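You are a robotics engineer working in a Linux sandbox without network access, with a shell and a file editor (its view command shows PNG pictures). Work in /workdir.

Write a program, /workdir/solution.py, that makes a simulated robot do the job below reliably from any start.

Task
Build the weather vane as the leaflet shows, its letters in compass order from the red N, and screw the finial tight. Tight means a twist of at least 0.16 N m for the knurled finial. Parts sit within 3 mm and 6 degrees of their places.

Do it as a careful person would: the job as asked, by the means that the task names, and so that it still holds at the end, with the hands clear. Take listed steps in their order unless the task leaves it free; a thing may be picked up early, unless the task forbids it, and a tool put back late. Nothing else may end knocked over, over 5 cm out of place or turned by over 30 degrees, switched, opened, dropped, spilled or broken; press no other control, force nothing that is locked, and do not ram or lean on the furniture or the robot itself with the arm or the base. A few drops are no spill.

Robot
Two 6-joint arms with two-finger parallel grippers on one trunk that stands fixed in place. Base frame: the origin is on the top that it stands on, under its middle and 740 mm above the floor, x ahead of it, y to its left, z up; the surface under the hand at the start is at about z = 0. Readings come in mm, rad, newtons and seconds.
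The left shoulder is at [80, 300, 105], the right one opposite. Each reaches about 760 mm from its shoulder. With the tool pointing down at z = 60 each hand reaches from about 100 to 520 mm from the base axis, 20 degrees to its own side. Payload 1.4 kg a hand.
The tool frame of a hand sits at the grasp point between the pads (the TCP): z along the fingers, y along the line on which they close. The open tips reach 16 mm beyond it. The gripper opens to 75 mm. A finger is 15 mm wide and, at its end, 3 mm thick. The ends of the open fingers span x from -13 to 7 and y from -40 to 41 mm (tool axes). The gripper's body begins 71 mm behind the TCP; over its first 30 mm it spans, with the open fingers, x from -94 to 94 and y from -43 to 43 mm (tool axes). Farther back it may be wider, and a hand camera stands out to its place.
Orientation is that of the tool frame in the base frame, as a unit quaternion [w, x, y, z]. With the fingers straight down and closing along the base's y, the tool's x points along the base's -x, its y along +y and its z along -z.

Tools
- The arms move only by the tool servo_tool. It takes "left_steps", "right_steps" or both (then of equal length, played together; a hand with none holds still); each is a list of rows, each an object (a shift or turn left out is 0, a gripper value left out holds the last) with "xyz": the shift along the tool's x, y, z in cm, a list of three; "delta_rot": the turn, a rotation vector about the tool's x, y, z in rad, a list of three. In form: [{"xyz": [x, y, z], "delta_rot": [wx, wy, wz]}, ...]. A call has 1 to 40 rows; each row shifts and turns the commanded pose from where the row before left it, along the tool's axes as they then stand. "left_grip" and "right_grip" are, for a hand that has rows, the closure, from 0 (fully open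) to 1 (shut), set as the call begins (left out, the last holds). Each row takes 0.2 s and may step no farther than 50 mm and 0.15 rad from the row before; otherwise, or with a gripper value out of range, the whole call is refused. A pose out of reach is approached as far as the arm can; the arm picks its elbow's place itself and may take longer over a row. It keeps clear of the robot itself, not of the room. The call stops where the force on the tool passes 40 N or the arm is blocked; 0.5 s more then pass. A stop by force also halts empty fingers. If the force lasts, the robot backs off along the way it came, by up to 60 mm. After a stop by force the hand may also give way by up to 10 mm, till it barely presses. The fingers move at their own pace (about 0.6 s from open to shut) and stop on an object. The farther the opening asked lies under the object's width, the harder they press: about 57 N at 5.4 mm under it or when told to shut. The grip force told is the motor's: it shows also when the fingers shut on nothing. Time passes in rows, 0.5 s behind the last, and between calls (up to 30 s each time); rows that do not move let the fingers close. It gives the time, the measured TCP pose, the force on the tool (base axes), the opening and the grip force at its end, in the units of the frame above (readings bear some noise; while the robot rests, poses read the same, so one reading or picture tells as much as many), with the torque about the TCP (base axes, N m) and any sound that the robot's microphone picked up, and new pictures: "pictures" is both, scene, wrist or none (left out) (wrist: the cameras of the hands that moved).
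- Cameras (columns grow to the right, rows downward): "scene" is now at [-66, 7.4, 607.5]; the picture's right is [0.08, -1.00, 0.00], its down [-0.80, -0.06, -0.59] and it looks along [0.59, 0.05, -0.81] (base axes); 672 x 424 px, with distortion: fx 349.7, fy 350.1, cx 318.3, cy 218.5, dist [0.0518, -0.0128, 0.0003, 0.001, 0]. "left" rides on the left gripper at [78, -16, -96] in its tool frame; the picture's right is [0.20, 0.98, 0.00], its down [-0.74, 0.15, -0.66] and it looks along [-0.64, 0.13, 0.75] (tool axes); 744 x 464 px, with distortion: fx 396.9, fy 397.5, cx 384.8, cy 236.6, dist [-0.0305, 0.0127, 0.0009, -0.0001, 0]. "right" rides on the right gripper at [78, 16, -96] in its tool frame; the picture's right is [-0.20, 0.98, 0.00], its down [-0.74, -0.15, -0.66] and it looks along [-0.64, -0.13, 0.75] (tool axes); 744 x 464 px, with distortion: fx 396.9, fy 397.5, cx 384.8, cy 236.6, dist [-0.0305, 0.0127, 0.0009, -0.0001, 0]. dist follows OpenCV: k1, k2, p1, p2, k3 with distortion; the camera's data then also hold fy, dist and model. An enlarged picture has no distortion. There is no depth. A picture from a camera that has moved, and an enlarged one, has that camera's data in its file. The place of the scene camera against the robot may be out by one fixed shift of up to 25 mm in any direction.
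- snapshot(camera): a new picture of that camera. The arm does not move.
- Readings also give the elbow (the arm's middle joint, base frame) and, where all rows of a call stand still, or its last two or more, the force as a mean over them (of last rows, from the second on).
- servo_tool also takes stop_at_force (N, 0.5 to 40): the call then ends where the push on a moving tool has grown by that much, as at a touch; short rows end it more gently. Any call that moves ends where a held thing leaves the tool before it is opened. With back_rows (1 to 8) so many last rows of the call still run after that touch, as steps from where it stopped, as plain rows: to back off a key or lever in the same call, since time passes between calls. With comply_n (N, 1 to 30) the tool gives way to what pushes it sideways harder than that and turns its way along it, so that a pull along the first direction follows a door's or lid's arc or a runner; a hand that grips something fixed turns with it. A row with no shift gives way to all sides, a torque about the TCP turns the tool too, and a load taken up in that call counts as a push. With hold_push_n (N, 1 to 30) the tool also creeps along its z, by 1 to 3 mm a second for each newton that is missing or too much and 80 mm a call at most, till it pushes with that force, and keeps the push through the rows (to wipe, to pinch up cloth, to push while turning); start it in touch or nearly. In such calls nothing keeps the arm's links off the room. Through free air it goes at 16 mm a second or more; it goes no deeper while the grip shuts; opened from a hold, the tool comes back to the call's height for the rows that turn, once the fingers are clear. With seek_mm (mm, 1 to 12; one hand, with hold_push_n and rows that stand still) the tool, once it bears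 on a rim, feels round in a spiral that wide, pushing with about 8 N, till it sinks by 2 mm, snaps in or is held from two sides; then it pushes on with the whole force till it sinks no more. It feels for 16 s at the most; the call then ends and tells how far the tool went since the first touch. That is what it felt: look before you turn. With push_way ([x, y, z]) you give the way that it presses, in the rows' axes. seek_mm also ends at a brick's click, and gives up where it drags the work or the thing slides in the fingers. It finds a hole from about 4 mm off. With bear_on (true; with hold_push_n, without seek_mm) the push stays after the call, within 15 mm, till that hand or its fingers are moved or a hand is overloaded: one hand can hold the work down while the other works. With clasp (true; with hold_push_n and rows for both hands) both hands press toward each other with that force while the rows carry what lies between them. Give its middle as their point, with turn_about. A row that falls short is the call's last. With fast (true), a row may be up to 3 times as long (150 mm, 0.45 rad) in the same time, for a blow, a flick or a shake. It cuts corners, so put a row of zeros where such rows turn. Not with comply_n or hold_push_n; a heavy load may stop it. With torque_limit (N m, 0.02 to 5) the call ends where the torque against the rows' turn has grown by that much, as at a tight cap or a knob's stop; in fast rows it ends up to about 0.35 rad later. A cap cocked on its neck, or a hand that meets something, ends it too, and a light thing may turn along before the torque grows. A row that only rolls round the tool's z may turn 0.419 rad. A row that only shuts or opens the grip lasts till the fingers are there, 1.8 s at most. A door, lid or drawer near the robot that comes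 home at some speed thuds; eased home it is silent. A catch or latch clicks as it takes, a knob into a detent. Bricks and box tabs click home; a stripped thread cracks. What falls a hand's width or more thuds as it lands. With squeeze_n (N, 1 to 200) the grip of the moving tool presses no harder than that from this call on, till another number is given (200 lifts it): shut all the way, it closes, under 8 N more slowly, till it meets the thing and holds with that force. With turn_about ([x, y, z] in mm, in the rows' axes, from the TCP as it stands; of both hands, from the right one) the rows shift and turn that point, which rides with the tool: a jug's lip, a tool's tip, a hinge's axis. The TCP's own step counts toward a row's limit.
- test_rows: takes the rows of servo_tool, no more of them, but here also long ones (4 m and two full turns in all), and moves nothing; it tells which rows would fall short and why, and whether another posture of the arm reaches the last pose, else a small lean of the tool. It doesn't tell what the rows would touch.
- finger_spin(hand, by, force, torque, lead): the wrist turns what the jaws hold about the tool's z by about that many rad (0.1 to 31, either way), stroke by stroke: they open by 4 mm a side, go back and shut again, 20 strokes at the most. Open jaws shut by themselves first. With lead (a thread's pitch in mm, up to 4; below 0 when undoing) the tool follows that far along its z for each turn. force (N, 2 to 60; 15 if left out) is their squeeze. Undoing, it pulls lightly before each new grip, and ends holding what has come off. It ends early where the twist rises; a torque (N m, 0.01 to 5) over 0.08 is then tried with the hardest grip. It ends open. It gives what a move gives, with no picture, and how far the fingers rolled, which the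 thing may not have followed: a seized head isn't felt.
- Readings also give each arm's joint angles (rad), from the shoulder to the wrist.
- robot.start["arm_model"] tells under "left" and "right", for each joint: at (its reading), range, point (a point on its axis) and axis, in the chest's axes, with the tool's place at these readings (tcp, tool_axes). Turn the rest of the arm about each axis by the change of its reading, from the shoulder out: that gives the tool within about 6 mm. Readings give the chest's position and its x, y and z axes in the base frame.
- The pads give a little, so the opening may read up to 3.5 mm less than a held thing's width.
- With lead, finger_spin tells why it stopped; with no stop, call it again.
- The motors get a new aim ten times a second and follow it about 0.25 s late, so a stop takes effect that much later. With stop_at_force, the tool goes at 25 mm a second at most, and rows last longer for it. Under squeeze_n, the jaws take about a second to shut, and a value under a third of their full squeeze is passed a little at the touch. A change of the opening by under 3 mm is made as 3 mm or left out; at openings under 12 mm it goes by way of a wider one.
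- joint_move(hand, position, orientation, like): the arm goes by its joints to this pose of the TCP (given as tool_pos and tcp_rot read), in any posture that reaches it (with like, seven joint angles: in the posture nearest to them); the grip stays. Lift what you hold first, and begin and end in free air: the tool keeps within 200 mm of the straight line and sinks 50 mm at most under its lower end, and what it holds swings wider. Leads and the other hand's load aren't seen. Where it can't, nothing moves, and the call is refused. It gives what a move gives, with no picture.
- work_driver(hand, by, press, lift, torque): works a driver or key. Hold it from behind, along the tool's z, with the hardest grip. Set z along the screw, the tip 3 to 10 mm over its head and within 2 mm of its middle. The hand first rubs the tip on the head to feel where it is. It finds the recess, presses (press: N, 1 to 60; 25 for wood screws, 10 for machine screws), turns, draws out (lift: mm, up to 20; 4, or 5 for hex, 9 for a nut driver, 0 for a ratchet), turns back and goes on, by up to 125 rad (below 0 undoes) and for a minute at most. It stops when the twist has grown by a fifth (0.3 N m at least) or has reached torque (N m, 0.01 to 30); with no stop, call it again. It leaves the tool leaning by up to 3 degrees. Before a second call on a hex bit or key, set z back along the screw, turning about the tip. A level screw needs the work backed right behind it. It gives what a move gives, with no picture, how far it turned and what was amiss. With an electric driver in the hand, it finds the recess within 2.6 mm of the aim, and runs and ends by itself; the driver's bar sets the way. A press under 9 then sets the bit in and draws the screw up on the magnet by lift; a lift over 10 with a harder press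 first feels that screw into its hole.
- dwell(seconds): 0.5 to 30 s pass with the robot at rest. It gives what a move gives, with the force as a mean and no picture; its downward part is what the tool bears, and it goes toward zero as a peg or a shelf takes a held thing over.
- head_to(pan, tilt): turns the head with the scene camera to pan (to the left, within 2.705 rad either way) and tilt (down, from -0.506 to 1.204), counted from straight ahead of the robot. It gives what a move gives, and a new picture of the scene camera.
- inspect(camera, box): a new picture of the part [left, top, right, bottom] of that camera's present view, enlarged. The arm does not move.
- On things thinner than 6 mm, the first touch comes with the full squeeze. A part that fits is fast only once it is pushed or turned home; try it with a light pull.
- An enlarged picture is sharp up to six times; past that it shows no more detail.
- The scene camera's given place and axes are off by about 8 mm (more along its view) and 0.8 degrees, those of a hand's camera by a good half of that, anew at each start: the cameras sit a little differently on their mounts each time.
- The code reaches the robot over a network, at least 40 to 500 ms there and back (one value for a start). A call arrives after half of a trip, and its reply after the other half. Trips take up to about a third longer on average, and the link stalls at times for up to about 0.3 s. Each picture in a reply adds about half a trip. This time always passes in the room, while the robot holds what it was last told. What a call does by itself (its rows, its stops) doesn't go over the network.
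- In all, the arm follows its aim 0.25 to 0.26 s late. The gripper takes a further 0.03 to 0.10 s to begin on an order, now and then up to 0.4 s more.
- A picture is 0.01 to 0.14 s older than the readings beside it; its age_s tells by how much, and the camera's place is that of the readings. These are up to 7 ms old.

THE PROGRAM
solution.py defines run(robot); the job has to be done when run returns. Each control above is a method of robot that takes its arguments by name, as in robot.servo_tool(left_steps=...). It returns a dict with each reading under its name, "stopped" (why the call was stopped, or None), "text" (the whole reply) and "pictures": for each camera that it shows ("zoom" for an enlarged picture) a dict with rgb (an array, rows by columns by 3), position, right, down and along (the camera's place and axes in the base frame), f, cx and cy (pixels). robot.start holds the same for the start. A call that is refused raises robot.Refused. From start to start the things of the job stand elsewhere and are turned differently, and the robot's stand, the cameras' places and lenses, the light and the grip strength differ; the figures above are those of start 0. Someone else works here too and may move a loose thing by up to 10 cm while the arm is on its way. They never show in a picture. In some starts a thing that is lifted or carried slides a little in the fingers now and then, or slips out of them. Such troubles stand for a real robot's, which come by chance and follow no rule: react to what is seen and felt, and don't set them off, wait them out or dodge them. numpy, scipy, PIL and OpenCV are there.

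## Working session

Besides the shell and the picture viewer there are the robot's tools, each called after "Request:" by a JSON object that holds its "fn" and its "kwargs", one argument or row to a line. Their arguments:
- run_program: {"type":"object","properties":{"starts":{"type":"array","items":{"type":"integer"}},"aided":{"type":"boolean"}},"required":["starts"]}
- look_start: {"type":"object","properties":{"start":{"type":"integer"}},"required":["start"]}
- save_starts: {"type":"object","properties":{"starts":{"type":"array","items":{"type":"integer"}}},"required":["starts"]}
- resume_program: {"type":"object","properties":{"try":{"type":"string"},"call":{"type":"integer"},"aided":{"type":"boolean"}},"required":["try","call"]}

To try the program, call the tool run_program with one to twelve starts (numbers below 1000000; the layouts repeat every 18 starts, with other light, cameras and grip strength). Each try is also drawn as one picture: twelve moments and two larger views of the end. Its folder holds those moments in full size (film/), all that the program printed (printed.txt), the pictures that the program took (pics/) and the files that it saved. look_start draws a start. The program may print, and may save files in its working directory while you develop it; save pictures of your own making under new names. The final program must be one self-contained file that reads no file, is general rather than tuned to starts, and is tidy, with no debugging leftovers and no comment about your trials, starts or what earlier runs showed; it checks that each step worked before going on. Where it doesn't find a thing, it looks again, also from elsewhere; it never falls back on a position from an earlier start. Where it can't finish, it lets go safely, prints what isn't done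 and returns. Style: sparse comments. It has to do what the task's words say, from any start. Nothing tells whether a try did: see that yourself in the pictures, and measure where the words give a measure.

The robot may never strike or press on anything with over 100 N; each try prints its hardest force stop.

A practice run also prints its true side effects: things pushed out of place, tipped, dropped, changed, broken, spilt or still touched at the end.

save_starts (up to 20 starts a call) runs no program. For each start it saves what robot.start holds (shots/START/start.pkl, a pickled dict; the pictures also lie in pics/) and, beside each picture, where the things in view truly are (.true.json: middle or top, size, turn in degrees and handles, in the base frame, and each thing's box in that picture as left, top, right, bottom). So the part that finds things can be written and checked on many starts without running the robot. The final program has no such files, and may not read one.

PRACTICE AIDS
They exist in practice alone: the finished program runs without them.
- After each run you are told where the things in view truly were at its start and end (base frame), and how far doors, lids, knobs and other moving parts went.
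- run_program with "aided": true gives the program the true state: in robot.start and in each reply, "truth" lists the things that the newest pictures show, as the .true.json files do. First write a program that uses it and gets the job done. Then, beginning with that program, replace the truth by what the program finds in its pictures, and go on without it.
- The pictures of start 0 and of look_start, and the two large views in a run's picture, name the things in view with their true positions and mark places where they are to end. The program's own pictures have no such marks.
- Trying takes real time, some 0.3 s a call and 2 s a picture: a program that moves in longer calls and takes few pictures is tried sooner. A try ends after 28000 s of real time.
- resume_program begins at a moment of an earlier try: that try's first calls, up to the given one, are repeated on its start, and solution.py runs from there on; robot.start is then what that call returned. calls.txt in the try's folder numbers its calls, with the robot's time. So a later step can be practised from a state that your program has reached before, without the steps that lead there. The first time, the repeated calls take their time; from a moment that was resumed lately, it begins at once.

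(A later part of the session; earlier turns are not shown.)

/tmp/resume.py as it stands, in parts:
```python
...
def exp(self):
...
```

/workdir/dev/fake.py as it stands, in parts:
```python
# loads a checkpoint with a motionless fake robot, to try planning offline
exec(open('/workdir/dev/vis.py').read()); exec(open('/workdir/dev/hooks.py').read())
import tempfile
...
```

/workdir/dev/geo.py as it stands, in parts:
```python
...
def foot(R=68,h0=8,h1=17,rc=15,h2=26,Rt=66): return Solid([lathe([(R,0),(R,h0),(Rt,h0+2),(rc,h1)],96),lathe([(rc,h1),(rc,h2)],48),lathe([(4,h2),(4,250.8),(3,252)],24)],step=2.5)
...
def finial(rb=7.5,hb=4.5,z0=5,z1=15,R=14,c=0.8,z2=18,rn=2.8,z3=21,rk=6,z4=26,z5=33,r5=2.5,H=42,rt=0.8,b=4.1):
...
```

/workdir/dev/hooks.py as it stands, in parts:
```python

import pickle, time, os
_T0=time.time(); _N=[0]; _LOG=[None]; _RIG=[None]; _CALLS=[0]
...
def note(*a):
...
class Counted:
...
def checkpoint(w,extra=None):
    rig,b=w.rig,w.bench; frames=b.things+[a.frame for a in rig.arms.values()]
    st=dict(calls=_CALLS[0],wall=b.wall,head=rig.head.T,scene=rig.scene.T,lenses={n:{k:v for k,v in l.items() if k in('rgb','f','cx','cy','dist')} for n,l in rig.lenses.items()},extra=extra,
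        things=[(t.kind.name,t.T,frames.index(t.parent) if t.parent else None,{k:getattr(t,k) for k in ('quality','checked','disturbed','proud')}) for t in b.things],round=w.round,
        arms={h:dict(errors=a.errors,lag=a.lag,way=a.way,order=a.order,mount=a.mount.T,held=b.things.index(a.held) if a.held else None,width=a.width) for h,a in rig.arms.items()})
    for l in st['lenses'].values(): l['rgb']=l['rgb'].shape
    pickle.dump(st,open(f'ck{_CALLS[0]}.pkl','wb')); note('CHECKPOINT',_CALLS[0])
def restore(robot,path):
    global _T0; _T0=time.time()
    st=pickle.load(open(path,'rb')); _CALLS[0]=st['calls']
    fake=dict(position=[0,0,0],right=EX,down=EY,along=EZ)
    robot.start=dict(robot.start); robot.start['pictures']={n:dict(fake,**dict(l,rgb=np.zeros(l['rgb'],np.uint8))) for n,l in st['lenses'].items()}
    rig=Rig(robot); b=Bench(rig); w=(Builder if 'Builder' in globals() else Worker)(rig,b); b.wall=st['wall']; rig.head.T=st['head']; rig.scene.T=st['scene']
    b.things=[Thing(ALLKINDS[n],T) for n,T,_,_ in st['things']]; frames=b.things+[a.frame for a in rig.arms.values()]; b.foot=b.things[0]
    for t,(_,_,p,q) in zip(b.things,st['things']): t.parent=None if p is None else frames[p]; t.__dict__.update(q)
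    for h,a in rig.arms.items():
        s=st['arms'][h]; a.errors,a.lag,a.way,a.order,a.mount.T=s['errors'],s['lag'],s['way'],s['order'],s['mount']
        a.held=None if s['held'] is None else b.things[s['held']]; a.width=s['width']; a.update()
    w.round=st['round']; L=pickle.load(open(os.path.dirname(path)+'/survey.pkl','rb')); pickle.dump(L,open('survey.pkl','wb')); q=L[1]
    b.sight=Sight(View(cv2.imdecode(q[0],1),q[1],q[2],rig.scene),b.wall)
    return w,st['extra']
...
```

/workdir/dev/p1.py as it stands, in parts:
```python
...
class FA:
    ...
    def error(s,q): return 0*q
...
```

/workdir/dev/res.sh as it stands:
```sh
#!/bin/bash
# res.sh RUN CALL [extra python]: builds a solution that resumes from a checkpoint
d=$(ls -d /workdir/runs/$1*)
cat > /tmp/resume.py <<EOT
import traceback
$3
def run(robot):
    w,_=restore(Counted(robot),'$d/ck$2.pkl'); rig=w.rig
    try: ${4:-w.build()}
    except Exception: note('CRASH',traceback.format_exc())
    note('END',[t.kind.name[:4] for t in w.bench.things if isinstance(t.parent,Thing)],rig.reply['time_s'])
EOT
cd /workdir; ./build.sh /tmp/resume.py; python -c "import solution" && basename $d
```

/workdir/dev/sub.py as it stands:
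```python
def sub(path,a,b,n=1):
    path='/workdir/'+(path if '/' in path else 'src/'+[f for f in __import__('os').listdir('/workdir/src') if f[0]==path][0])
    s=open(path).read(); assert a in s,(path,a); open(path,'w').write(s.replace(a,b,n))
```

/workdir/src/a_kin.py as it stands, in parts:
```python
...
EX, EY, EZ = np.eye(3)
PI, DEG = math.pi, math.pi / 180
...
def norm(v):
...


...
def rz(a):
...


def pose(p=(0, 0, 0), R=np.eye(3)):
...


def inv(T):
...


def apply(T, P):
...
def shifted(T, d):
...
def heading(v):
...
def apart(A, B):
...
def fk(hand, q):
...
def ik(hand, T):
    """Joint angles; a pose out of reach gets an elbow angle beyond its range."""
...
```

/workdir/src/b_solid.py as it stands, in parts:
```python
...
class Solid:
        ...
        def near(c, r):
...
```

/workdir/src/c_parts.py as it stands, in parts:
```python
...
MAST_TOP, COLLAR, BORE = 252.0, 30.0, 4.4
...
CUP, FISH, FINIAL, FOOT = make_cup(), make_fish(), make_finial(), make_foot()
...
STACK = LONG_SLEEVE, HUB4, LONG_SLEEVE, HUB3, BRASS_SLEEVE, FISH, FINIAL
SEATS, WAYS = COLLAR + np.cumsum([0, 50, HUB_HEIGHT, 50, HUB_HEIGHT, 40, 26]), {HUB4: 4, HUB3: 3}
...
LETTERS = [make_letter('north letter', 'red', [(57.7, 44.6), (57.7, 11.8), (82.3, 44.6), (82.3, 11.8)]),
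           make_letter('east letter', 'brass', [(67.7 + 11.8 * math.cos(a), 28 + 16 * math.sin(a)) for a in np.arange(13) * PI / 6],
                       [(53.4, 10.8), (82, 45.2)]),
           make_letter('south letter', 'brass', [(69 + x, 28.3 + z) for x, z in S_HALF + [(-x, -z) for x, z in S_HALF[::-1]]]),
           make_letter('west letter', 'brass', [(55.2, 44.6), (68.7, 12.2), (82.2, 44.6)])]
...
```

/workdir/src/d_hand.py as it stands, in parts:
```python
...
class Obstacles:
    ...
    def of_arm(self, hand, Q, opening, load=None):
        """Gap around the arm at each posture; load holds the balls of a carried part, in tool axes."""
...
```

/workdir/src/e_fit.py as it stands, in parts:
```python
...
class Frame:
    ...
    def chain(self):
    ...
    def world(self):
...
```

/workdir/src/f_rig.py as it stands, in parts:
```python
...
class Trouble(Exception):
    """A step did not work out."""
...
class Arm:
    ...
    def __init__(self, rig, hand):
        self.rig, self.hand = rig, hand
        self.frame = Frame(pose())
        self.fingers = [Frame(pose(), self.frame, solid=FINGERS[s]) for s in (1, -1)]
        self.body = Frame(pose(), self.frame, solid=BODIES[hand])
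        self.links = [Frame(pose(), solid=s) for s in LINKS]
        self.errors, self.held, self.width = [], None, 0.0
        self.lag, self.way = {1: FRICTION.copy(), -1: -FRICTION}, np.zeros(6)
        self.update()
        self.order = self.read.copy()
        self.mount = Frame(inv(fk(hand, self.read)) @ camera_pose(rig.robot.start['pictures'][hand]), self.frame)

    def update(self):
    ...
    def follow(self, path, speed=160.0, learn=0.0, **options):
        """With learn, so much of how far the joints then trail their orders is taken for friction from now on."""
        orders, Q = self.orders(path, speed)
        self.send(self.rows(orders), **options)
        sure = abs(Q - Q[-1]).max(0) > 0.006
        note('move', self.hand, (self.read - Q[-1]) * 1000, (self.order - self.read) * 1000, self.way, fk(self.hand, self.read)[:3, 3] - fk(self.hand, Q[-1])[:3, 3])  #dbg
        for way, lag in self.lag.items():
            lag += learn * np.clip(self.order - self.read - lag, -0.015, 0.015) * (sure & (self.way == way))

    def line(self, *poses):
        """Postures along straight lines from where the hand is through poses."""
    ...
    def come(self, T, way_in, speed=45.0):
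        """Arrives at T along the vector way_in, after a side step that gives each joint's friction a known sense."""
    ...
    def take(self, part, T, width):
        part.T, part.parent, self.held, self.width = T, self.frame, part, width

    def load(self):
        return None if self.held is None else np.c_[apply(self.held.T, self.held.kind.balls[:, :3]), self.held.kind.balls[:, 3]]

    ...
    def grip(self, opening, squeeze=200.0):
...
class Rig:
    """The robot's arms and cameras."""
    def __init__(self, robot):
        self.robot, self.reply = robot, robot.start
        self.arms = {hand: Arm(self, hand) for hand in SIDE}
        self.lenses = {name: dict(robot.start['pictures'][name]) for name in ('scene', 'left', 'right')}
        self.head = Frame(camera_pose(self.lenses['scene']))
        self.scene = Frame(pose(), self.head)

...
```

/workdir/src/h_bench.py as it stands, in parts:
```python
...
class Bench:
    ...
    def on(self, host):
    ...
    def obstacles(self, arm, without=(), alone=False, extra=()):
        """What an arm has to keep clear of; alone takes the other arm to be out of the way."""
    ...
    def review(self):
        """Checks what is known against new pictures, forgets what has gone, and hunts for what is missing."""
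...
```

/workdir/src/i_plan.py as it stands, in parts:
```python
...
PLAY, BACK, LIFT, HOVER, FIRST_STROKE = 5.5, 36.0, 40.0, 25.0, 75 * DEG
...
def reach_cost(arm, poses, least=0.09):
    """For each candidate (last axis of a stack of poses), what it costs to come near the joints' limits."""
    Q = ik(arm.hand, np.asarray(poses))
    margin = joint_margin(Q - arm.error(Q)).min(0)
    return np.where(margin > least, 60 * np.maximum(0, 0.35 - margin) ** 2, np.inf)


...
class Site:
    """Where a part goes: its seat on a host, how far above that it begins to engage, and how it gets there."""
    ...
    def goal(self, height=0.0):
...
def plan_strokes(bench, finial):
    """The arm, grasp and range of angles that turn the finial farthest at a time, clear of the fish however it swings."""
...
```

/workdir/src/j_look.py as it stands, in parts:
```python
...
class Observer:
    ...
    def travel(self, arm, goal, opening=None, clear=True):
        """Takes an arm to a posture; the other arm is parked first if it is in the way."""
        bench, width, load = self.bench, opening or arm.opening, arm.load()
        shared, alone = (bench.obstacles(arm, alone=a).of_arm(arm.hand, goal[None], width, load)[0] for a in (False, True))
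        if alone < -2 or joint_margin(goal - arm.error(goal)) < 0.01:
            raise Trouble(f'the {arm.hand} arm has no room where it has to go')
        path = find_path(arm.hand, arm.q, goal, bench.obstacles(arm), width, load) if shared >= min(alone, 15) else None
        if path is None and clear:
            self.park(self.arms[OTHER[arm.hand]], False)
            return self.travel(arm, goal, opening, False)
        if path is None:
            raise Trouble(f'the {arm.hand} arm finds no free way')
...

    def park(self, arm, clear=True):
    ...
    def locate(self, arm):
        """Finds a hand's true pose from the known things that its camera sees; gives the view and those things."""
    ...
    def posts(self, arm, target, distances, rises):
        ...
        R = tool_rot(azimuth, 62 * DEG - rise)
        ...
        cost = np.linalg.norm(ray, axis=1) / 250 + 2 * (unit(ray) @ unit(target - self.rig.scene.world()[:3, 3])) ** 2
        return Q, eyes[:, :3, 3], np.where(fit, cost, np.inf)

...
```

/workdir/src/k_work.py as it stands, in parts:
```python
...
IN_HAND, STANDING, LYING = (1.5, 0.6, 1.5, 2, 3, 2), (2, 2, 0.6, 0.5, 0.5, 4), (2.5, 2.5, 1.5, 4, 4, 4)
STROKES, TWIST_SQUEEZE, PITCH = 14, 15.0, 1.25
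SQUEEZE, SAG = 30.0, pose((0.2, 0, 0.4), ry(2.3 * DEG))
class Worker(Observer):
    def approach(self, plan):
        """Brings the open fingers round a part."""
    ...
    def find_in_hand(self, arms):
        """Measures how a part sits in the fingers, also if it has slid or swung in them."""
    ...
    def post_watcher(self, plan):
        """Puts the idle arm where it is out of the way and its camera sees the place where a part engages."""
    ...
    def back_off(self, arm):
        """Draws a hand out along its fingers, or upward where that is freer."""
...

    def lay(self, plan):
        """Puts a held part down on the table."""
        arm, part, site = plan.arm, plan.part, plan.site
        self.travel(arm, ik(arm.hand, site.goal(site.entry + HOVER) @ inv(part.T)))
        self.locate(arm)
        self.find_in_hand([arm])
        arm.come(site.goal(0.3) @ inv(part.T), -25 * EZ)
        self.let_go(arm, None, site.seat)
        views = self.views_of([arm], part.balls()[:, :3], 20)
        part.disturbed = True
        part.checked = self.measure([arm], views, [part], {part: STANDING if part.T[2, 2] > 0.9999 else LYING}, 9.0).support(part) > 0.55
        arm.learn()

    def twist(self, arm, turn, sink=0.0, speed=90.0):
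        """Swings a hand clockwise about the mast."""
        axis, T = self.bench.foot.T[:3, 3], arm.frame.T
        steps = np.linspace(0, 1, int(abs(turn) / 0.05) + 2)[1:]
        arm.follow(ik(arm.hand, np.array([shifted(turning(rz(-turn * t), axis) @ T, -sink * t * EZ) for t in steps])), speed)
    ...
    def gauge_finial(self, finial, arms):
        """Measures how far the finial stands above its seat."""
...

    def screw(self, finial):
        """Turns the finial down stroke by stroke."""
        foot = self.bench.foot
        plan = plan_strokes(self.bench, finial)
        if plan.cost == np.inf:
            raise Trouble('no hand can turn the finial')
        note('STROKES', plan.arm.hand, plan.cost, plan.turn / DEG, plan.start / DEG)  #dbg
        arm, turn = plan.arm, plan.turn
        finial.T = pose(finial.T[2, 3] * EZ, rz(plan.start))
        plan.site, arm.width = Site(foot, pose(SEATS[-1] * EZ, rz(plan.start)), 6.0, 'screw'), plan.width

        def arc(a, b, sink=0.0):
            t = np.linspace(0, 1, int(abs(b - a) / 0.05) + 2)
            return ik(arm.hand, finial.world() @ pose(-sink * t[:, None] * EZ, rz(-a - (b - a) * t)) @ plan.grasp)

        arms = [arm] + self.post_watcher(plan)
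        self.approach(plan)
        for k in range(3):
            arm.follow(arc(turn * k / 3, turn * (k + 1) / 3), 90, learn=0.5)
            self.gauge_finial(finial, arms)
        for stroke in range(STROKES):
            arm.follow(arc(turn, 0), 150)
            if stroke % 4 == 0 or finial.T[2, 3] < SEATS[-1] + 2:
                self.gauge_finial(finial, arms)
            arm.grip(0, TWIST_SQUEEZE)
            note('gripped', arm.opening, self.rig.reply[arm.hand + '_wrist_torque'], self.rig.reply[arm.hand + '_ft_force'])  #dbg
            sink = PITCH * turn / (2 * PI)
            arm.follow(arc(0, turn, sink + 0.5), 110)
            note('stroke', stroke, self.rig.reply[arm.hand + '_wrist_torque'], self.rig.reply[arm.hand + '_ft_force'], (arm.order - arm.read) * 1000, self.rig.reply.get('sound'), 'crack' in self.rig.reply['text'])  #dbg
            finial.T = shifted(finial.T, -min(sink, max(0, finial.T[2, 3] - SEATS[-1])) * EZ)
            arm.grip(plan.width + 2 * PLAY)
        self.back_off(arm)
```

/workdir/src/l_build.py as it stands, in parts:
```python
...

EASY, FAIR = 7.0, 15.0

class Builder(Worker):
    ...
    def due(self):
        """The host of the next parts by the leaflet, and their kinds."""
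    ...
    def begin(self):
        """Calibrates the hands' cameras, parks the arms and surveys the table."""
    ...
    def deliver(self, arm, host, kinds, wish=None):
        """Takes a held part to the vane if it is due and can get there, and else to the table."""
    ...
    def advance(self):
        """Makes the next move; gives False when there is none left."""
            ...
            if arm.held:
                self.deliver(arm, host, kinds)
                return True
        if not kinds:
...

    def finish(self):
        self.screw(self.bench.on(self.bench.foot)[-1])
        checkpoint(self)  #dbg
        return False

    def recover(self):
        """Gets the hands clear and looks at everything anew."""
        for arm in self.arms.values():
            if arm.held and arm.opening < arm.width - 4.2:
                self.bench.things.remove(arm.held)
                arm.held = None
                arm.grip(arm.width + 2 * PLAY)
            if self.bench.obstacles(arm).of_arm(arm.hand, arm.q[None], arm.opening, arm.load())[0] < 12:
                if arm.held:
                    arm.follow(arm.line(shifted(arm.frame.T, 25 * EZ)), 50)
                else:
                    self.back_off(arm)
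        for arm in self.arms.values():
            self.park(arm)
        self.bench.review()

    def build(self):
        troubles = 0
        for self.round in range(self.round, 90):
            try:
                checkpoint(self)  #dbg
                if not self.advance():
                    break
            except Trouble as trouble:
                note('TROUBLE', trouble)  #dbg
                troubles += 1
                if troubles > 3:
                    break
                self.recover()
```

```bash
cd /workdir; cat dev/p2.py; grep -E "seated" runs/016_start4/log.txt runs/018_start4/log.txt | cut -c1-150; sed -n 122,162p src/c_parts.py; cat src/d_hand.py
```

```text
exec(open('/workdir/dev/p1.py').read().split("if __name__")[0])
def note(*a): pass
def lean(T): return round(math.degrees(math.acos(-T[2,2])))
if __name__=='__main__':
  for k in map(int,sys.argv[1:]):
    b=load(k); w=Builder(FR,b); out=[]; T0=time.time()
    for step in range(40):
        host,kinds=w.due()
        if not kinds: break
        parts=[t for t in b.on(None) if t.kind in kinds]
        if not parts:
            t=Thing(kinds[0],w.sites(kinds[0],host)[0].seat); t.parent=host; b.things.append(t); out.append('-'); continue
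        t0=time.time(); w.round+=1; p=w.choose(parts,host); dt=time.time()-t0
        if not np.isfinite(p.cost):
            out.append(f'NONE:{kinds[0].name[:5]}'); t=parts[0]; t.T=w.sites(t.kind,host)[0].seat; t.parent=host; continue
        if p.turn:
            s=w.choose_sweep(host,p.turn); out.append(f'T{s.turn/DEG:.0f}/{p.turn/DEG:.0f}({s.cost:.0f})'); host.T=host.T@pose(R=rz(s.turn or p.turn)); continue
        out.append(f"{'>' if p.site.way=='lay' else ''}{p.part.kind.name[:3]}{p.arm.hand[0].upper()}{p.cost:.0f}"+(f'h{p.height:.0f}' if p.height>5 else '')+(f'[{dt:.0f}s]' if dt>8 else ''))
        p.part.T,p.part.parent=p.site.seat,(None if p.site.way=='lay' else host)
    s=plan_strokes(b,b.on(b.foot)[-1])
    print(k,b.foot.T[:2,3].round(),f'{time.time()-T0:.0f}s',' '.join(out),'|',f'{s.arm.hand[0]} {s.cost:.1f} {s.turn/DEG:.0f}deg lean{lean(s.grasp)}' if np.isfinite(s.cost) else 'NOSTROKE',flush=True)
runs/016_start4/log.txt:121s c93 i19 seated long sleeve 0.96 [0.01 0.02 0.06] [-0.13 -0.34 1.32]
runs/016_start4/log.txt:221s c182 i45 seated four-way hub 0.87 [-0.09 0.27 -0.36] [0.31 -0.64 0.31]
runs/016_start4/log.txt:258s c221 i57 seated east letter 0.39 [0.5 0.01 -1.24] [-2.61 -3.03 1.57]
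runs/016_start4/log.txt:351s c305 i78 seated north letter 0.8 [0.08 -0.39 0.59] [0.29 2.53 -0.37]
runs/016_start4/log.txt:439s c382 i100 seated west letter 0.86 [0.3 -0.05 0.51] [0.3 2.25 -0.09]
runs/016_start4/log.txt:524s c464 i125 seated south letter 0.73 [0.2 -0.08 0.61] [-0.8 2.02 -0.28]
runs/016_start4/log.txt:582s c519 i141 seated long sleeve 0.97 [-0.22 0.33 -0.08] [0.07 0.08 -1.81]
runs/016_start4/log.txt:655s c583 i159 seated three-way hub 0.86 [-0.17 0.45 0.15] [0.25 0 -0.72]
runs/016_start4/log.txt:718s c636 i179 seated wind cup 0.22 [-0.17 0.69 1.09] [-4.45 -2.78 -2.49]
runs/016_start4/log.txt:813s c723 i201 seated wind cup 0.89 [0.16 -0.22 0.28] [0.04 2.25 0.06]
runs/016_start4/log.txt:1017s c876 i245 seated wind cup 0.88 [0.15 0.07 0.19] [-0.28 2.11 0.19]
runs/016_start4/log.txt:1087s c932 i261 seated brass sleeve 0.94 [0.09 -0.45 -0.43] [-0.18 0.09 3.59]
runs/018_start4/log.txt:69s c995 i17 seated fish pointer 0.86 [0.13 -0.09 -0.66] [-0.69 0.17 0.53]

S_HALF = [(10.5, 11), (4.4, 15.5), (-3.7, 15.5), (-10, 12), (-11, 6.5), (-7.5, 2)]
LONG_SLEEVE, BRASS_SLEEVE = make_sleeve('long sleeve', 'dark', 50), make_sleeve('brass sleeve', 'brass', 40)
HUB4, HUB3 = make_hub('four-way hub', 'dark', 4), make_hub('three-way hub', 'steel', 3)
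CUP, FISH, FINIAL, FOOT = make_cup(), make_fish(), make_finial(), make_foot()
BOSS = Kind('boss', 'copper', [drum(10, 0, 26)], [beads((0, 0, 8), (0, 0, 18), 10.5)])
LETTER_RACK, CUP_RACK = make_rack('letter rack', 4, []), make_rack('cup rack', 3, [(20, 96)])
STACK = LONG_SLEEVE, HUB4, LONG_SLEEVE, HUB3, BRASS_SLEEVE, FISH, FINIAL
SEATS, WAYS = COLLAR + np.cumsum([0, 50, HUB_HEIGHT, 50, HUB_HEIGHT, 40, 26]), {HUB4: 4, HUB3: 3}
ROUND = LONG_SLEEVE, BRASS_SLEEVE, FINIAL
LEAFLET, BASE_PLATE = make_leaflet(), make_base_plate()
# clockwise as seen from above
LETTERS = [make_letter('north letter', 'red', [(57.7, 44.6), (57.7, 11.8), (82.3, 44.6), (82.3, 11.8)]),
           make_letter('east letter', 'brass', [(67.7 + 11.8 * math.cos(a), 28 + 16 * math.sin(a)) for a in np.arange(13) * PI / 6],
                       [(53.4, 10.8), (82, 45.2)]),
           make_letter('south letter', 'brass', [(69 + x, 28.3 + z) for x, z in S_HALF + [(-x, -z) for x, z in S_HALF[::-1]]]),
           make_letter('west letter', 'brass', [(55.2, 44.6), (68.7, 12.2), (82.2, 44.6)])]


def tipped(*ups):
    """Attitudes that bring these directions of a part to the top."""
    return [Rot.align_vectors([EZ], [unit(up)])[0].as_matrix() for up in ups]


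def any_way_up(n):
    z, a = (np.arange(n) + 0.5) * 2 / n - 1, np.arange(n) * 2.39996
    return tipped(*np.c_[np.sqrt(1 - z * z) * np.cos(a), np.sqrt(1 - z * z) * np.sin(a), z])


# how each kind comes to rest on the table, how it may lean on other things, and the turn after which it looks the same
for kinds, rests, leans, period in (
        ([LONG_SLEEVE, BRASS_SLEEVE], tipped(EZ, EX), tipped((1, 0, 0.4)), PI),
        ([HUB4], tipped(EZ), any_way_up(60)[26:], PI / 2),
        ([HUB3], tipped(EZ), any_way_up(60)[26:], 2 * PI / 3),
        ([CUP], tipped((0.2, 1, 0)), any_way_up(90), 2 * PI),
        ([FISH], tipped((0.04, 0, 1), (0.07, 1, 0), (0.07, -1, 0)), tipped(*[(x, math.cos(a), math.sin(a)) for x in (-0.17, 0, 0.17) for a in np.arange(12) * PI / 6]), 2 * PI),
        ([FINIAL], tipped(EX, EZ), tipped((1, 0, -0.5), (1, 0, 0.5), (1, 0, 1)), 2 * PI),
        (LETTERS, tipped(EY, -EY), any_way_up(60), 2 * PI),
        ([LETTER_RACK, CUP_RACK, FOOT, LEAFLET], tipped(EZ), [], 2 * PI)):
    for kind in kinds:
        kind.rests, kind.leans, kind.period = rests, leans, period


# ---------------------------------------------------------------- the robot's own shape, and clearance

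def make_finger(side):
    """From sections (z, x of the sloping edge, y of the inner face, y of the back), tip first."""
    def slab(*sections):
        return Piece([(x, side * y, z) for z, back, inner, outer in sections for x in (back, 6.7) for y in (inner, outer)])

    tip, knee, waist = (16, -5.4, 0, 2.9), (-9.6, -27.3, 0.6, 7.4), (-37, -51, 2.7, 18.6)
    heel = Piece([(x, side * y, z) for x, z in ((-51, -37), (-93, -51), (-93, -62), (-51, -62)) for y in (3, 19 if z > -40 else 27)])
    solid = Solid([slab(tip, knee), slab(knee, waist), slab(waist, (-52, -51, 3, 27), (-62, -51, 3, 27)), heel])
    solid.sharp[:], solid.exact = False, solid.P[:, 2] > -30
    return solid


def make_body(side):
    lens = pose((78, -16 * side, -96), np.c_[unit((0.2 * side, 0.98, 0)), unit((-0.74, 0.15 * side, -0.66)), unit((-0.64, 0.13 * side, 0.75))])
    return Solid([box((-46, 0, -75.5), vec(104, 100, 27)), lathe([(30, -166), (30, -89)], 12, pose((-44, 0, 0))),
                  box((-82, 0, -100), vec(24, 34, 26)), box(apply(lens, (0, 0, -12)), vec(25, 25, 25), lens[:3, :3]),
                  Piece([(x, y + d, z + e) for x, y, z in ((-18, 0, -120), (80, -17 * side, -108)) for d in (-7, 7) for e in (-7, 7)])],
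                 step=50)


class Field:
    """Distance from a solid, sampled on a grid."""

    def __init__(self, solid, cell, pad):
        self.low, self.cell = solid.points.min(0) - pad, cell
        self.shape = ((solid.points.max(0) + pad - self.low) / cell).astype(int)
        inside = np.zeros(self.shape, bool)
        for p in solid.pieces:
            a, b = (((x - self.low) / cell).astype(int) for x in (p.points.min(0), p.points.max(0) + 2 * cell))
            cells = np.stack(grid(*map(np.arange, a, b)), 1)
            inside[tuple(cells[p.depth(cells * cell + self.low) < 0.3 * cell].T)] = True
        self.values = ((ndimage.distance_transform_edt(~inside) - ndimage.distance_transform_edt(inside)) * cell).astype(np.float32)

    def at(self, x, y, z):
        i = [np.clip((v - low) / self.cell + 0.5, 0, n - 1).astype(int) for v, low, n in zip((x, y, z), self.low, self.shape)]
        return self.values[tuple(i)]


FINGERS = {s: make_finger(s) for s in (1, -1)}
BODIES = {hand: make_body(s) for hand, s in SIDE.items()}
FINGER_FIELD, BODY_FIELD = Field(FINGERS[1], 1.0, 45), Field(BODIES['left'], 2.0, 50)
POLE = beads((0, 0, 0), (-50, 0, 620), 50)
FAR = 35.0
COLUMNS = np.vstack([beads(base + 20 * EZ, base + 110 * EZ, 52) for base in BASE.values()])


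def hand_gaps(P, opening, side=1.0):
    """Distances of points, given in tool axes, from the fingers and from the hand's body."""
    x, y, z = P[..., 0], P[..., 1], P[..., 2]
    return FINGER_FIELD.at(x, abs(y) - opening / 2, z), BODY_FIELD.at(x, y * side, z)


def arm_balls(hand, Q):
    """Centres and radii of balls that cover the links (the first eleven) and the hand."""
    s, e, w, H, T = arm_points(hand, Q)
    t = np.linspace(0, 1, 5)[1:, None]
    wrist = apply(H, [(0, 0, 0), (-55, 0, 0), (0, 0, -40)])
    palm = apply(T, [(-44, 0, -125), (-20, 0, -65), (-70, 0, -70), (0, 0, -5), (85, -17 * SIDE[hand], -104), (35, 0, -112)])
    centres = np.concatenate([s[:, None] + (e - s)[:, None] * t, e[:, None] + (w - e)[:, None] * t, wrist, palm], 1)
    return centres, vec(52, 52, 52, 60, 58, 52, 48, 48, 40, 52, 42, 45, 66, 62, 45, 24, 30)


class Obstacles:
    """Small balls on the table, big balls for the rest of the robot, and the wall."""

    def __init__(self, small, big, wall):
        self.small, self.big, self.wall = small, big, wall
        self.tree = cKDTree(small[:, :3])

    def nearest(self, P):
        d, i = self.tree.query(P, 3, distance_upper_bound=100)
        return (d - np.append(self.small[:, 3], 0)[i]).min(-1)

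    def of_load(self, balls, poses):
        """Gap between a part at each pose and the other things."""
        return np.minimum(FAR, (self.nearest(apply(poses, balls[:, :3])) - balls[:, 3]).min(1))

    def of_arm(self, hand, Q, opening, load=None):
        """Gap around the arm at each posture; load holds the balls of a carried part, in tool axes."""
        if len(Q) > 150:
            openings = np.broadcast_to(opening, len(Q))
            return np.concatenate([self.of_arm(hand, Q[k:k + 150], openings[k:k + 150], load) for k in range(0, len(Q), 150)])
        if not len(Q):
            return np.zeros(0)
        T, opening = fk(hand, Q), np.broadcast_to(opening, len(Q))[:, None]
        centres, radii = arm_balls(hand, Q)
        links = centres[:, :11]
        gaps = [self.nearest(links) - radii[:11] - 5, links[..., 2] - radii[:11], self.wall - centres[..., 0] - radii,
                ball_gaps(centres, radii, self.big), body_gaps(hand, Q, opening),
                apply(T, BODIES[hand].points)[..., 2] - 3]
        for s, finger in FINGERS.items():
            gaps.append(apply(T, finger.points)[..., 2] + s * opening / 2 * T[:, 2, 1:2] + 1 + np.minimum(finger.points[:, 2], 0) / 25)
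        middle = apply(T, [(0, 0, -75)])[:, 0]
        near = self.small[((self.small[:, :3] > middle.min(0) - 160) & (self.small[:, :3] < middle.max(0) + 160)).all(1)]
        if len(near):
            fingers, body = hand_gaps(apply(inv(T), near[:, :3]), opening, SIDE[hand])
            gaps.append(np.minimum(fingers, body - 2.5) - near[:, 3])
        if load is not None:
            P = apply(T, load[:, :3])
            gaps += [self.nearest(P) - load[:, 3], P[..., 2] - load[:, 3], self.wall - P[..., 0],
                     ball_gaps(P, load[:, 3], np.vstack([self.big, COLUMNS]))]
        return np.minimum(FAR, np.min([g.min(1) for g in gaps], 0))


def ball_gaps(centres, radii, balls):
    return (np.linalg.norm(centres[:, :, None] - balls[:, :3], axis=3) - balls[:, 3]).min(2) - radii


def from_line(P, a, b):
    P, d = P - a[..., None, :], (b - a)[..., None, :]
    return np.linalg.norm(P - d * np.clip((P * d).sum(-1) / (d * d).sum(-1), 0, 1)[..., None], axis=-1)


def body_gaps(hand, Q, opening):
    """How much nearer the robot would let a hand come to its own upper arm and to the bases."""
    shoulder, elbow, _, _, T = arm_points(hand, Q)
    gaps = np.full((len(Q), 1), FAR)
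    near = np.min([np.linalg.norm(T[:, :2, 3] - base[:2], axis=1) for base in BASE.values()], 0) < 300
    if near.any():
        lens = BODIES[hand].pieces[3].points
        finger = vec((7, 3, 16), (-5, 3, 16), (7, 7, -10), (-27, 7, -10), (7, 18, -37), (-51, 18, -37), (-93, 27, -51))
        body = np.stack(grid((-98, -46, 6), (-50, 0, 50), (-62, -89)), 1)
        P = [apply(T[near], finger * (1, s, 1)) + s * (opening[near] / 2 * T[near, :3, 1])[:, None] for s in (1, -1)]
        P = np.concatenate(P + [apply(T[near], np.vstack([body, lens]))], 1)
        limit = np.r_[np.full(P.shape[1] - len(lens), 52), np.full(len(lens), 44)]
        lines = [from_line(P, shoulder[near], elbow[near]) - limit]
        for base in BASE.values():
            lines += [from_line(P, base, base + 100 * EZ) - limit - 16, from_line(P, base - 85 * EY, base + 85 * EY) - 52]
        gaps[near, 0] = np.min(lines, (0, 2))
    return gaps


JOINT_LEVER = vec(500, 500, 400, 260, 220, 130)


def joint_line(a, b, step=14.0):
    return np.linspace(a, b, int(norm((b - a) * JOINT_LEVER) / step) + 2)


def find_path(hand, start, goal, obstacles, opening, load=None):
    """Postures from start to goal, straight or by one or two waypoints, that keep well clear; None if there are none."""
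    def gaps(Q):
        return obstacles.of_arm(hand, Q, opening, load)

    ends = np.array([start, goal])
    end_gaps, end_places = gaps(ends), fk(hand, ends)[:, :3, 3]

    def free(a, b, margin):
        Q = joint_line(a, b)
        away = np.linalg.norm(fk(hand, Q)[:, None, :3, 3] - end_places, axis=2)
        need = np.minimum(margin, (end_gaps - 3 + 0.1 * away).min(1))
        return all((gaps(Q[k::4]) >= need[k::4]).all() for k in (2, 0, 1, 3))

    rng = np.random.default_rng(0)
    for margin in (24, 14):
        if free(start, goal, margin):
            return [start, goal]
        t = rng.uniform(0, 1, (500, 1))
        via = start + t * (goal - start) + rng.normal(0, 1, (500, 6)) * rng.uniform(0.05, 0.6, (500, 1))
        via -= rng.uniform(0, 0.6, (500, 1)) * vec(0, 1, 0.3, -0.6, 0, 0)
        via = via[joint_margin(via) > 0.05]
        via = via[gaps(via) >= margin]
        via = via[np.argsort(sum(np.linalg.norm((via - q) * JOINT_LEVER, axis=1) for q in ends))]
        outward, inward = [], []
        for q in np.vstack([via[:40], via[40::4]]):
            first, last = free(start, q, margin), free(q, goal, margin)
            if first and last:
                return [start, q, goal]
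            for a, b in ([(q, b) for b in inward[:5]] if first else [(a, q) for a in outward[:5]] if last else []):
                if free(a, b, margin):
                    return [start, a, b, goal]
            outward += [q] * first
            inward += [q] * last
    return None
```

```bash
cd /workdir; cp -r src bak/src3; cat > /tmp/ed.py <<'EOF'
exec(open('/workdir/dev/sub.py').read())
sub('c','HUB_HEIGHT, 40, 26])','HUB_HEIGHT, 40, 27.5])')
s=open('/workdir/src/k_work.py').read()
i=s.index('    def screw(self, finial):')
s=s[:i]+'''    def screw(self, finial):
        """Turns the finial down stroke by stroke, till it sits on its seat and firm strokes twice stop on its twist."""
        plan = plan_strokes(self.bench, finial)
        if plan.cost == np.inf:
            raise Trouble('no hand can turn the finial')
        note('STROKES', plan.arm.hand, plan.cost, plan.turn / DEG, plan.start / DEG)  #dbg
        arm, turn, sink = plan.arm, plan.turn, PITCH * plan.turn / (2 * PI)
        finial.T = pose(finial.T[2, 3] * EZ, rz(plan.start))
        plan.site, arm.width = Site(self.bench.foot, pose(SEATS[-1] * EZ, rz(plan.start)), 6.0, 'screw'), plan.width

        def arc(end, down=0.0):
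            start = -heading((inv(finial.world()) @ arm.frame.T @ inv(plan.grasp))[:3, 0] @ rz(-turn / 2)) + turn / 2
            t = np.linspace(0, 1, int(abs(end - start) / 0.05) + 2)
            return ik(arm.hand, finial.world() @ pose(-down * t[:, None] * EZ, rz(-start - (end - start) * t)) @ plan.grasp)

        arms = [arm] + self.post_watcher(plan)
        self.approach(plan)
        for k in (1, 2, 3):
            arm.follow(arc(turn * k / 3), 90, learn=0.5)
            height = self.gauge_finial(finial, arms)
        low, idle, stops = height, 0.0, 0
        while idle < 9 * sink and stops < 2:
            arm.follow(arc(0), 210)
            height = self.gauge_finial(finial, arms)
            low, idle = (height, 0.0) if height < low - 0.4 else (low, idle)
            firm = height < 0.6 or idle > 3 * sink and height < 2
            for _ in range(1 if firm else int(np.clip(height / sink, 1, 4))):
                if self.stroke(arm, arc, turn, sink + (1.5 if idle > 3 * sink and height > 6 else 0.5), firm):
                    stops += firm
                    break
                finial.T = shifted(finial.T, -min(sink, max(0, finial.T[2, 3] - SEATS[-1])) * EZ)
                idle += sink
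        height = self.gauge_finial(finial, arms)
        self.back_off(arm)
        if stops < 2 or height > 2:
            raise Trouble(f'the finial is not tight and stands {height:.1f} mm above its seat')

    def stroke(self, arm, arc, turn, down, firm):
        """Grips the finial, swings it round and lets go; tells whether the twist stopped the swing."""
        if apart(arm.frame.T, fk(arm.hand, arc(0)[-1]))[1] > 0.2:
            arm.follow(arc(0), 210)
        arm.grip(0, FIRM_GRIP if firm else LIGHT_GRIP)
        note('gripped', arm.opening, self.rig.reply[arm.hand + '_wrist_torque'], self.rig.reply[arm.hand + '_ft_force'])  #dbg
        if abs(arm.opening - arm.width + 1) > 3:
            arm.grip(arm.width + 2 * PLAY)
            raise Trouble('the fingers missed the finial')
        try:
            arm.follow(arc(turn, down), 100 if firm else 160, torque_limit=TWIST_STOP)
        except Stopped as stop:
            return 'torque' in str(stop)
        note('stroke', firm, self.rig.reply[arm.hand + '_wrist_torque'], self.rig.reply[arm.hand + '_ft_force'], (arm.order - arm.read) * 1000, self.rig.reply.get('sound'))  #dbg
        arm.grip(arm.width + 2 * PLAY)
        return False
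'''
s=s.replace("STROKES, TWIST_SQUEEZE, PITCH = 14, 15.0, 1.25","LIGHT_GRIP, FIRM_GRIP, TWIST_STOP, PITCH = 15.0, 45.0, 0.4, 1.25")
open('/workdir/src/k_work.py','w').write(s)

sub('f',"self.errors, self.held, self.width = [], None, 0.0","self.errors, self.mishaps, self.held, self.width, self.fumbles = [], [], None, 0.0, 0")
sub('f',"""        orders, Q = self.orders(path, speed)
""","""        self.rig.aim = self, path[-1]
        orders, Q = self.orders(path, speed)
""")
sub('f',"part.T, part.parent, self.held, self.width = T, self.frame, part, width","part.T, part.parent, self.held, self.width, self.fumbles = T, self.frame, part, width, 0")
sub('f',"""    def load(self):""","""    def shyness(self, T):
        \"\"\"A cost for tool poses like those at which something has gone wrong.\"\"\"
        cost = np.zeros(T.shape[:-2])
        for M in self.mishaps:
            cost += 4 * np.exp(-((T[..., :3, :3] - M[:3, :3]) ** 2).sum((-1, -2)) / 0.3 - ((T[..., :3, 3] - M[:3, 3]) ** 2).sum(-1) / 70 ** 2)
        return cost

    def load(self):""")
sub('f',"self.robot, self.reply = robot, robot.start","self.robot, self.reply, self.aim = robot, robot.start, None")
sub('i',"return np.where(margin > least, 60 * np.maximum(0, 0.35 - margin) ** 2, np.inf)","return np.where(margin > least, 60 * np.maximum(0, 0.35 - margin) ** 2 + arm.shyness(np.asarray(poses)).max(0), np.inf)")
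sub('j',"""        shared, alone = (bench""","""        self.rig.aim = arm, goal
        shared, alone = (bench""")
sub('j',"np.where(fit, cost, np.inf)","np.where(fit, cost + arm.shyness(fk(arm.hand, Q)), np.inf)")
sub('k','''    def lay(self, plan):
        """Puts a held part down on the table."""
        arm, part, site = plan.arm, plan.part, plan.site
        self.travel(arm, ik(arm.hand, site.goal(site.entry + HOVER) @ inv(part.T)))
        self.locate(arm)
        self.find_in_hand([arm])
        arm.come(site.goal(0.3) @ inv(part.T), -25 * EZ)
''','''    def lay(self, plan):
        """Puts a held part down on the table, as it is thought to sit in the fingers if it can't be seen there."""
        arm, part, site = plan.arm, plan.part, plan.site
        self.travel(arm, ik(arm.hand, site.goal(site.entry + HOVER) @ inv(part.T)))
        self.locate(arm)
        planned = part.T
        try:
            self.find_in_hand([arm])
        except Trouble:
            if arm.opening < arm.width - 4.2:
                raise
        T = site.goal(0.3) @ inv(part.T)
        if apart(planned, part.T)[1] > 0.15 and self.bench.obstacles(arm).of_arm(arm.hand, ik(arm.hand, T[None]), arm.opening)[0] < 0 or reach_cost(arm, [T[None]], 0.01)[0] == np.inf:
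            T = site.goal(0.3) @ inv(planned)
            T = shifted(T, (0.3 - apply(T @ part.T, part.solid.points)[:, 2].min()).clip(0) * EZ)
        arm.come(T, -25 * EZ)
''')
s=open('/workdir/src/l_build.py').read()
i=s.index('    def finish(self):')
s=s[:i]+'''    def finish(self):
        """Screws the finial tight and looks the vane over; gives True if something is left to do."""
        bench = self.bench
        if not self.tight:
            self.screw(bench.on(bench.foot)[-1])
            self.tight = True
        for arm in self.arms.values():
            self.park(arm)
        for hub in bench.on(bench.foot):
            for rider in bench.on(hub):
                rider.checked = False
        bench.review()
        return bool(self.due()[1])

    def get_clear(self, arm):
        """Lets go of nothing but air, and draws a hand back from whatever it is near."""
        if arm.held and arm.opening < arm.width - 4.2:
            self.bench.things.remove(arm.held)
            arm.held = None
        if not arm.held and arm.opening < arm.width + PLAY:
            arm.grip(arm.width + 2 * PLAY)
        if self.bench.obstacles(arm).of_arm(arm.hand, arm.q[None], arm.opening, arm.load())[0] < 12:
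            if arm.held:
                over_mast = norm((arm.held.world() - self.bench.foot.T)[:2, 3]) < 8
                arm.follow(arm.line(shifted(arm.frame.T, max(25, (MAST_TOP + 15 - arm.held.world()[2, 3]) * over_mast) * EZ)), 50)
            else:
                self.back_off(arm)

    def recover(self):
        """Gets the hands clear and looks at everything anew."""
        for step in (self.get_clear, self.park):
            for arm in self.arms.values():
                step(arm)
        self.bench.review()

    def build(self):
        """Works till the vane is complete or nothing gets better; gives what is left undone."""
        troubles, most, failed = 0, 0, None
        for self.round in range(self.round, 150):
            try:
                if failed:
                    self.recover()
                    failed = None
                checkpoint(self)  #dbg
                if not self.advance():
                    return None
            except Exception as trouble:
                note('TROUBLE', trouble if isinstance(trouble, Trouble) else traceback.format_exc())  #dbg
                failed, troubles = str(trouble), troubles + 1
                arm, q = self.rig.aim
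                arm.mishaps.append(fk(arm.hand, q))
                for arm in self.arms.values():
                    arm.fumbles += 1
            count = sum(self.bench.foot in t.chain() for t in self.bench.things)
            most, troubles = max(most, count), troubles * (count <= most)
            if troubles > PATIENCE:
                break
        return failed or 'the moves ran out'

    def give_up(self):
        """Lays down what is held and parks the arms."""
        for arm in self.arms.values():
            for step in (self.get_clear, lambda arm: arm.held and self.deliver(arm, self.bench.foot, []), self.park):
                try:
                    step(arm)
                except Exception as trouble:
                    print(f'The {arm.hand} hand is not clear: {trouble}')


def run(robot):
    robot = Counted(robot)  #dbg
    rig = Rig(robot)
    builder = Builder(rig, Bench(rig))
    builder.begin()
    why = builder.build()
    if why:
        builder.give_up()
        bench = builder.bench
        fitted = [t.kind for t in bench.things if t is not bench.foot and bench.foot in t.chain()]
        undone = Counter([*STACK, *LETTERS, CUP, CUP, CUP]) - Counter(fitted)
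        print(f'Stopped: {why}.')
        print('Not fitted:', ', '.join(kind.name for kind in undone.elements()) or 'nothing', '- the finial is', 'tight.' if builder.tight else 'not tight.')
    else:
        print('The weather vane is built and its finial is tight.')
    note('END', why, rig.reply['time_s'])  #dbg
'''
s=s.replace("EASY, FAIR = 7.0, 15.0","EASY, FAIR, PATIENCE = 7.0, 15.0, 5")
s=s.replace("""                self.deliver(arm, host, kinds)
""","""                self.deliver(arm, host, kinds if arm.fumbles < 2 else [])
""")
open('/workdir/src/l_build.py','w').write(s)
EOF
python /tmp/ed.py; head -20 src/a_kin.py; cat dev/r2.py; sed -i 's/^import pickle, time, os/import pickle, time, os, traceback/' dev/hooks.py; grep -n "def chain" -A8 src/*.py | head -30; grep -n "def heading" -A3 src/a_kin.py; grep -n "def apart" -A4 src/a_kin.py; cat dev/p1.py | head -30
```

```text
"""Builds the weather vane: sleeves, hubs, letters, cups and fish go onto the mast, then the finial is screwed tight."""
import math
import numpy as np
import cv2
from scipy import ndimage
from scipy.spatial import ConvexHull, cKDTree
from scipy.spatial.transform import Rotation as Rot

EX, EY, EZ = np.eye(3)
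PI, DEG = math.pi, math.pi / 180
SIDE = {'left': 1.0, 'right': -1.0}
OTHER = {'left': 'right', 'right': 'left'}


# ---------------------------------------------------------------- geometry (poses are 4x4, singly or in stacks)

def vec(*a):
    return np.array(a, float)


import traceback
def run(robot):
    rig=Rig(Counted(robot)); w=Builder(rig,Bench(rig))
    try: w.begin(); w.build()
    except Exception: note('CRASH',traceback.format_exc())
    note('END',[t.kind.name[:4] for t in w.bench.things if isinstance(t.parent,Thing)],rig.reply['time_s'])
src/e_fit.py:16:    def chain(self):
src/e_fit.py-17-        return [self] + (self.parent.chain() if self.parent else [])
src/e_fit.py-18-
src/e_fit.py-19-    def world(self):
src/e_fit.py-20-        return self.parent.world() @ self.T if self.parent else self.T
src/e_fit.py-21-
src/e_fit.py-22-    def offset(self):
src/e_fit.py-23-        return np.r_[self.T[:3, 3] - self.mean[:3, 3], rotvec(self.T[:3, :3] @ self.mean[:3, :3].T)]
src/e_fit.py-24-
93:def heading(v):
94-    return np.arctan2(v[..., 1], v[..., 0])
95-
96-
104:def apart(A, B):
105-    return norm(A[:3, 3] - B[:3, 3]), norm(rotvec(A[:3, :3].T @ B[:3, :3]))
106-
107-
108-def grid(*axes):
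exec(open('/workdir/dev/vis.py').read())
KINDS={k.name:k for k in [LONG_SLEEVE,BRASS_SLEEVE,HUB4,HUB3,CUP,FISH,FINIAL,FOOT,LETTER_RACK,CUP_RACK,LEAFLET]+LETTERS}
class FA:
    def __init__(s,h): s.hand=h; s.held=None
    def error(s,q): return 0*q
    def balls(s): return np.zeros((0,4))
class FR: arms={h:FA(h) for h in SIDE}
def load(k):
    wall,cam,L=pickle.load(open(f'sv/found{k}.pkl','rb')); b=Bench(FR); b.wall=wall
    b.things=[Thing(KINDS[n],T) for n,T,q in L]; b.foot=b.things[0]; return b
def desc(p):
    if p.arm is None: return 'NONE'
    T=p.part.world()@p.symmetry@p.grasp; U=p.site.goal(p.height)@p.grasp
    f=lambda T:f"lean {math.degrees(math.acos(-T[2,2])):.0f} q {np.round(ik(p.arm.hand,T),1)}"
    return f"{p.arm.hand[0]} c {p.cost:.1f} w {p.width:.0f} h {p.height:.0f} | {f(T)} | {f(U)}"
if __name__=='__main__':
  for k in map(int,sys.argv[1:]):
    b=load(k); print(k,b.foot.T[:3,3]); z=COLLAR; done=[]
    for kind in (LONG_SLEEVE,HUB4,'L',LONG_SLEEVE,HUB3,'C',BRASS_SLEEVE,FISH,FINIAL):
        if kind in 'LC' if isinstance(kind,str) else False:
            hub=done[-1]; n=4 if kind=='L' else 3
            for j,kk in enumerate(LETTERS if kind=='L' else [CUP]*3):
                c=[t for t in b.things if t.kind is kk and t.parent is None]
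                if not c: continue
                t0=time.time(); part=c[0]; res=[]
                for S in turns(12):
                    p=plan_transfer(b,part,[Site(hub,S@pose((SOCKET_R,0,HUB_HEIGHT)),PEG)]); res.append(p)
                print('  ',kk.name,f'{time.time()-t0:.1f}s',' '.join(f'{p.cost:.0f}' for p in res),desc(min(res,key=lambda p:p.cost)))
                b.things.remove(part)
            continue
```

```bash
cd /workdir; cat > /tmp/ed.py <<'EOF'
exec(open('/workdir/dev/sub.py').read())
sub('a',"import math\n","import math\nfrom collections import Counter\n\n")
sub('k',"""                if self.stroke(arm, arc, turn, sink + (1.5 if idle > 3 * sink and height > 6 else 0.5), firm):
                    stops += firm
                    break
                finial.T = shifted(finial.T, -min(sink, max(0, finial.T[2, 3] - SEATS[-1])) * EZ)
                idle += sink
""","""                idle += sink
                if self.stroke(arm, arc, turn, sink + (1.5 if idle > 5 * sink and height > 6 else 0.5), firm):
                    stops += firm
                    break
                finial.T = shifted(finial.T, -min(sink, max(0, finial.T[2, 3] - SEATS[-1])) * EZ)
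""")
sub('k',"while idle < 9 * sink and stops < 2:","while idle < 11 * sink and stops < 2:")
sub('f',"self.robot, self.reply, self.aim = robot, robot.start, None","self.robot, self.reply = robot, robot.start")
sub('f',"""        self.lenses = {name""","""        self.aim = self.arms['left'], self.arms['left'].q
        self.lenses = {name""")
sub('l',"""                if failed:
                    self.recover()
                    failed = None
""","""                if self.bench.sight is None:
                    self.begin()
                elif failed:
                    self.recover()
                failed = None
""")
sub('l',"    builder.begin()\n","")
s=open('/workdir/dev/p1.py').read()
s=s.replace("    def error(s,q): return 0*q\n","    def error(s,q): return 0*q\n    def shyness(s,T): return np.zeros(T.shape[:-2])\n")
open('/workdir/dev/p1.py','w').write(s)
s=open('/workdir/dev/hooks.py').read()
s=s.replace("dict(errors=a.errors,","dict(mishaps=a.mishaps,fumbles=a.fumbles,errors=a.errors,").replace("a.width=s['width']; a.update()","a.width=s['width']; a.mishaps=s.get('mishaps',[]); a.fumbles=s.get('fumbles',0); a.update()")
s=s.replace("round=w.round,","round=w.round,tight=w.tight,").replace("w.round=st['round'];","w.round=st['round']; w.tight=st.get('tight',False);")
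open('/workdir/dev/hooks.py','w').write(s)
EOF
python /tmp/ed.py; head -12 dev/vis.py; dev/res.sh 020 1046 "" "note(w.build())"; (nice python dev/p2.py 0 1 2 3 5 6 7 8 9 10 11 12 13 14 15 16 17 > /tmp/p2.txt 2>&1 &) 
```

```text
import os; os.environ["OMP_NUM_THREADS"]="1"; os.environ["OPENBLAS_NUM_THREADS"]="1"
import sys,pickle,glob,time,json,os
for f in sorted(glob.glob('/workdir/src/*.py')):
    if os.environ.get('UPTO','z')>=os.path.basename(f)[0]: exec(compile(open(f).read(),f,'exec'))
exec(open('/workdir/dev/xlib.py').read())
np.set_printoptions(linewidth=200,suppress=True,precision=2)
def draw(view,bodies,sc=1.0,gam=0.8,fit=None):
    im=cv2.resize((255*(view.rgb[:,:,::-1]/255.)**gam).astype(np.uint8),None,fx=sc,fy=sc,interpolation=cv2.INTER_CUBIC)
    for b in bodies:
        o=Outline(view,b,bodies,3000); o.match(0.6)
        if not len(o.P): continue
        r=o.misses()[0]; good=(o.found>0)&(abs(r)<0.3+0.9*o.mm)
020_start4
```

Request:
{"fn": "resume_program", "kwargs": {
  "try": "020_start4",
  "call": 1046
}}

```text
start 4: the program ran to its end; ended at 2677 s after 587 calls; force stops 0; side effects: none; picture: runs/025_start4/film.png
truly, at the start (base frame, mm): weather vane foot middle [516.0, -132.0, 126.0], turned 170.0 degrees; long sleeve middle [315.0, -174.0, 25.0], turned -97.0 degrees; four-way hub middle [379.0, -200.0, 11.0], turned 179.0 degrees; north letter middle [358.0, 162.0, 44.0], turned 109.0 degrees; east letter middle [237.0, 120.0, 44.0], turned 109.0 degrees; south letter middle [418.0, 183.0, 44.0], turned 109.0 degrees; west letter middle [297.0, 141.0, 44.0], turned 109.0 degrees; long sleeve middle [415.0, -17.0, 25.0], turned 124.0 degrees; three-way hub middle [327.0, -46.0, 11.0], turned 56.0 degrees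; wind cup middle [263.0, -431.0, 9.0], turned 73.0 degrees; wind cup middle [207.0, -56.0, 9.0], turned -157.0 degrees; wind cup middle [572.0, -320.0, 9.0], turned -119.0 degrees; brass sleeve middle [253.0, -213.0, 20.0], turned 79.0 degrees; copper fish pointer middle [453.0, -452.0, 16.0], turned 0.0 degrees; knurled finial middle [172.0, -302.0, 14.0], turned 7.0 degrees; wind cup rack middle [413.0, -373.0, 22.0], turned -89.0 degrees
truly, at the end (base frame, mm): weather vane foot middle [488.0, -91.0, 126.0], turned 38.0 degrees; long sleeve middle [488.0, -91.0, 127.0], turned -131.0 degrees; four-way hub middle [488.0, -91.0, 91.0], turned -155.0 degrees; north letter middle [433.0, -117.0, 114.0], turned -155.0 degrees; east letter middle [463.0, -36.0, 114.0], turned 115.0 degrees; south letter middle [543.0, -66.0, 114.0], turned 25.0 degrees; west letter middle [514.0, -146.0, 114.0], turned -65.0 degrees; long sleeve middle [488.0, -91.0, 55.0], turned -7.0 degrees; three-way hub middle [485.0, -90.0, 163.0], turned 157.0 degrees; wind cup middle [537.0, -62.0, 178.0], turned 37.0 degrees; wind cup middle [438.0, -64.0, 178.0], turned 157.0 degrees; wind cup middle [490.0, -148.0, 178.0], turned -83.0 degrees; brass sleeve middle [488.0, -91.0, 194.0], turned -85.0 degrees; copper fish pointer middle [490.0, -84.0, 227.0], turned -103.0 degrees; knurled finial middle [488.0, -91.0, 263.0], turned 112.0 degrees
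```

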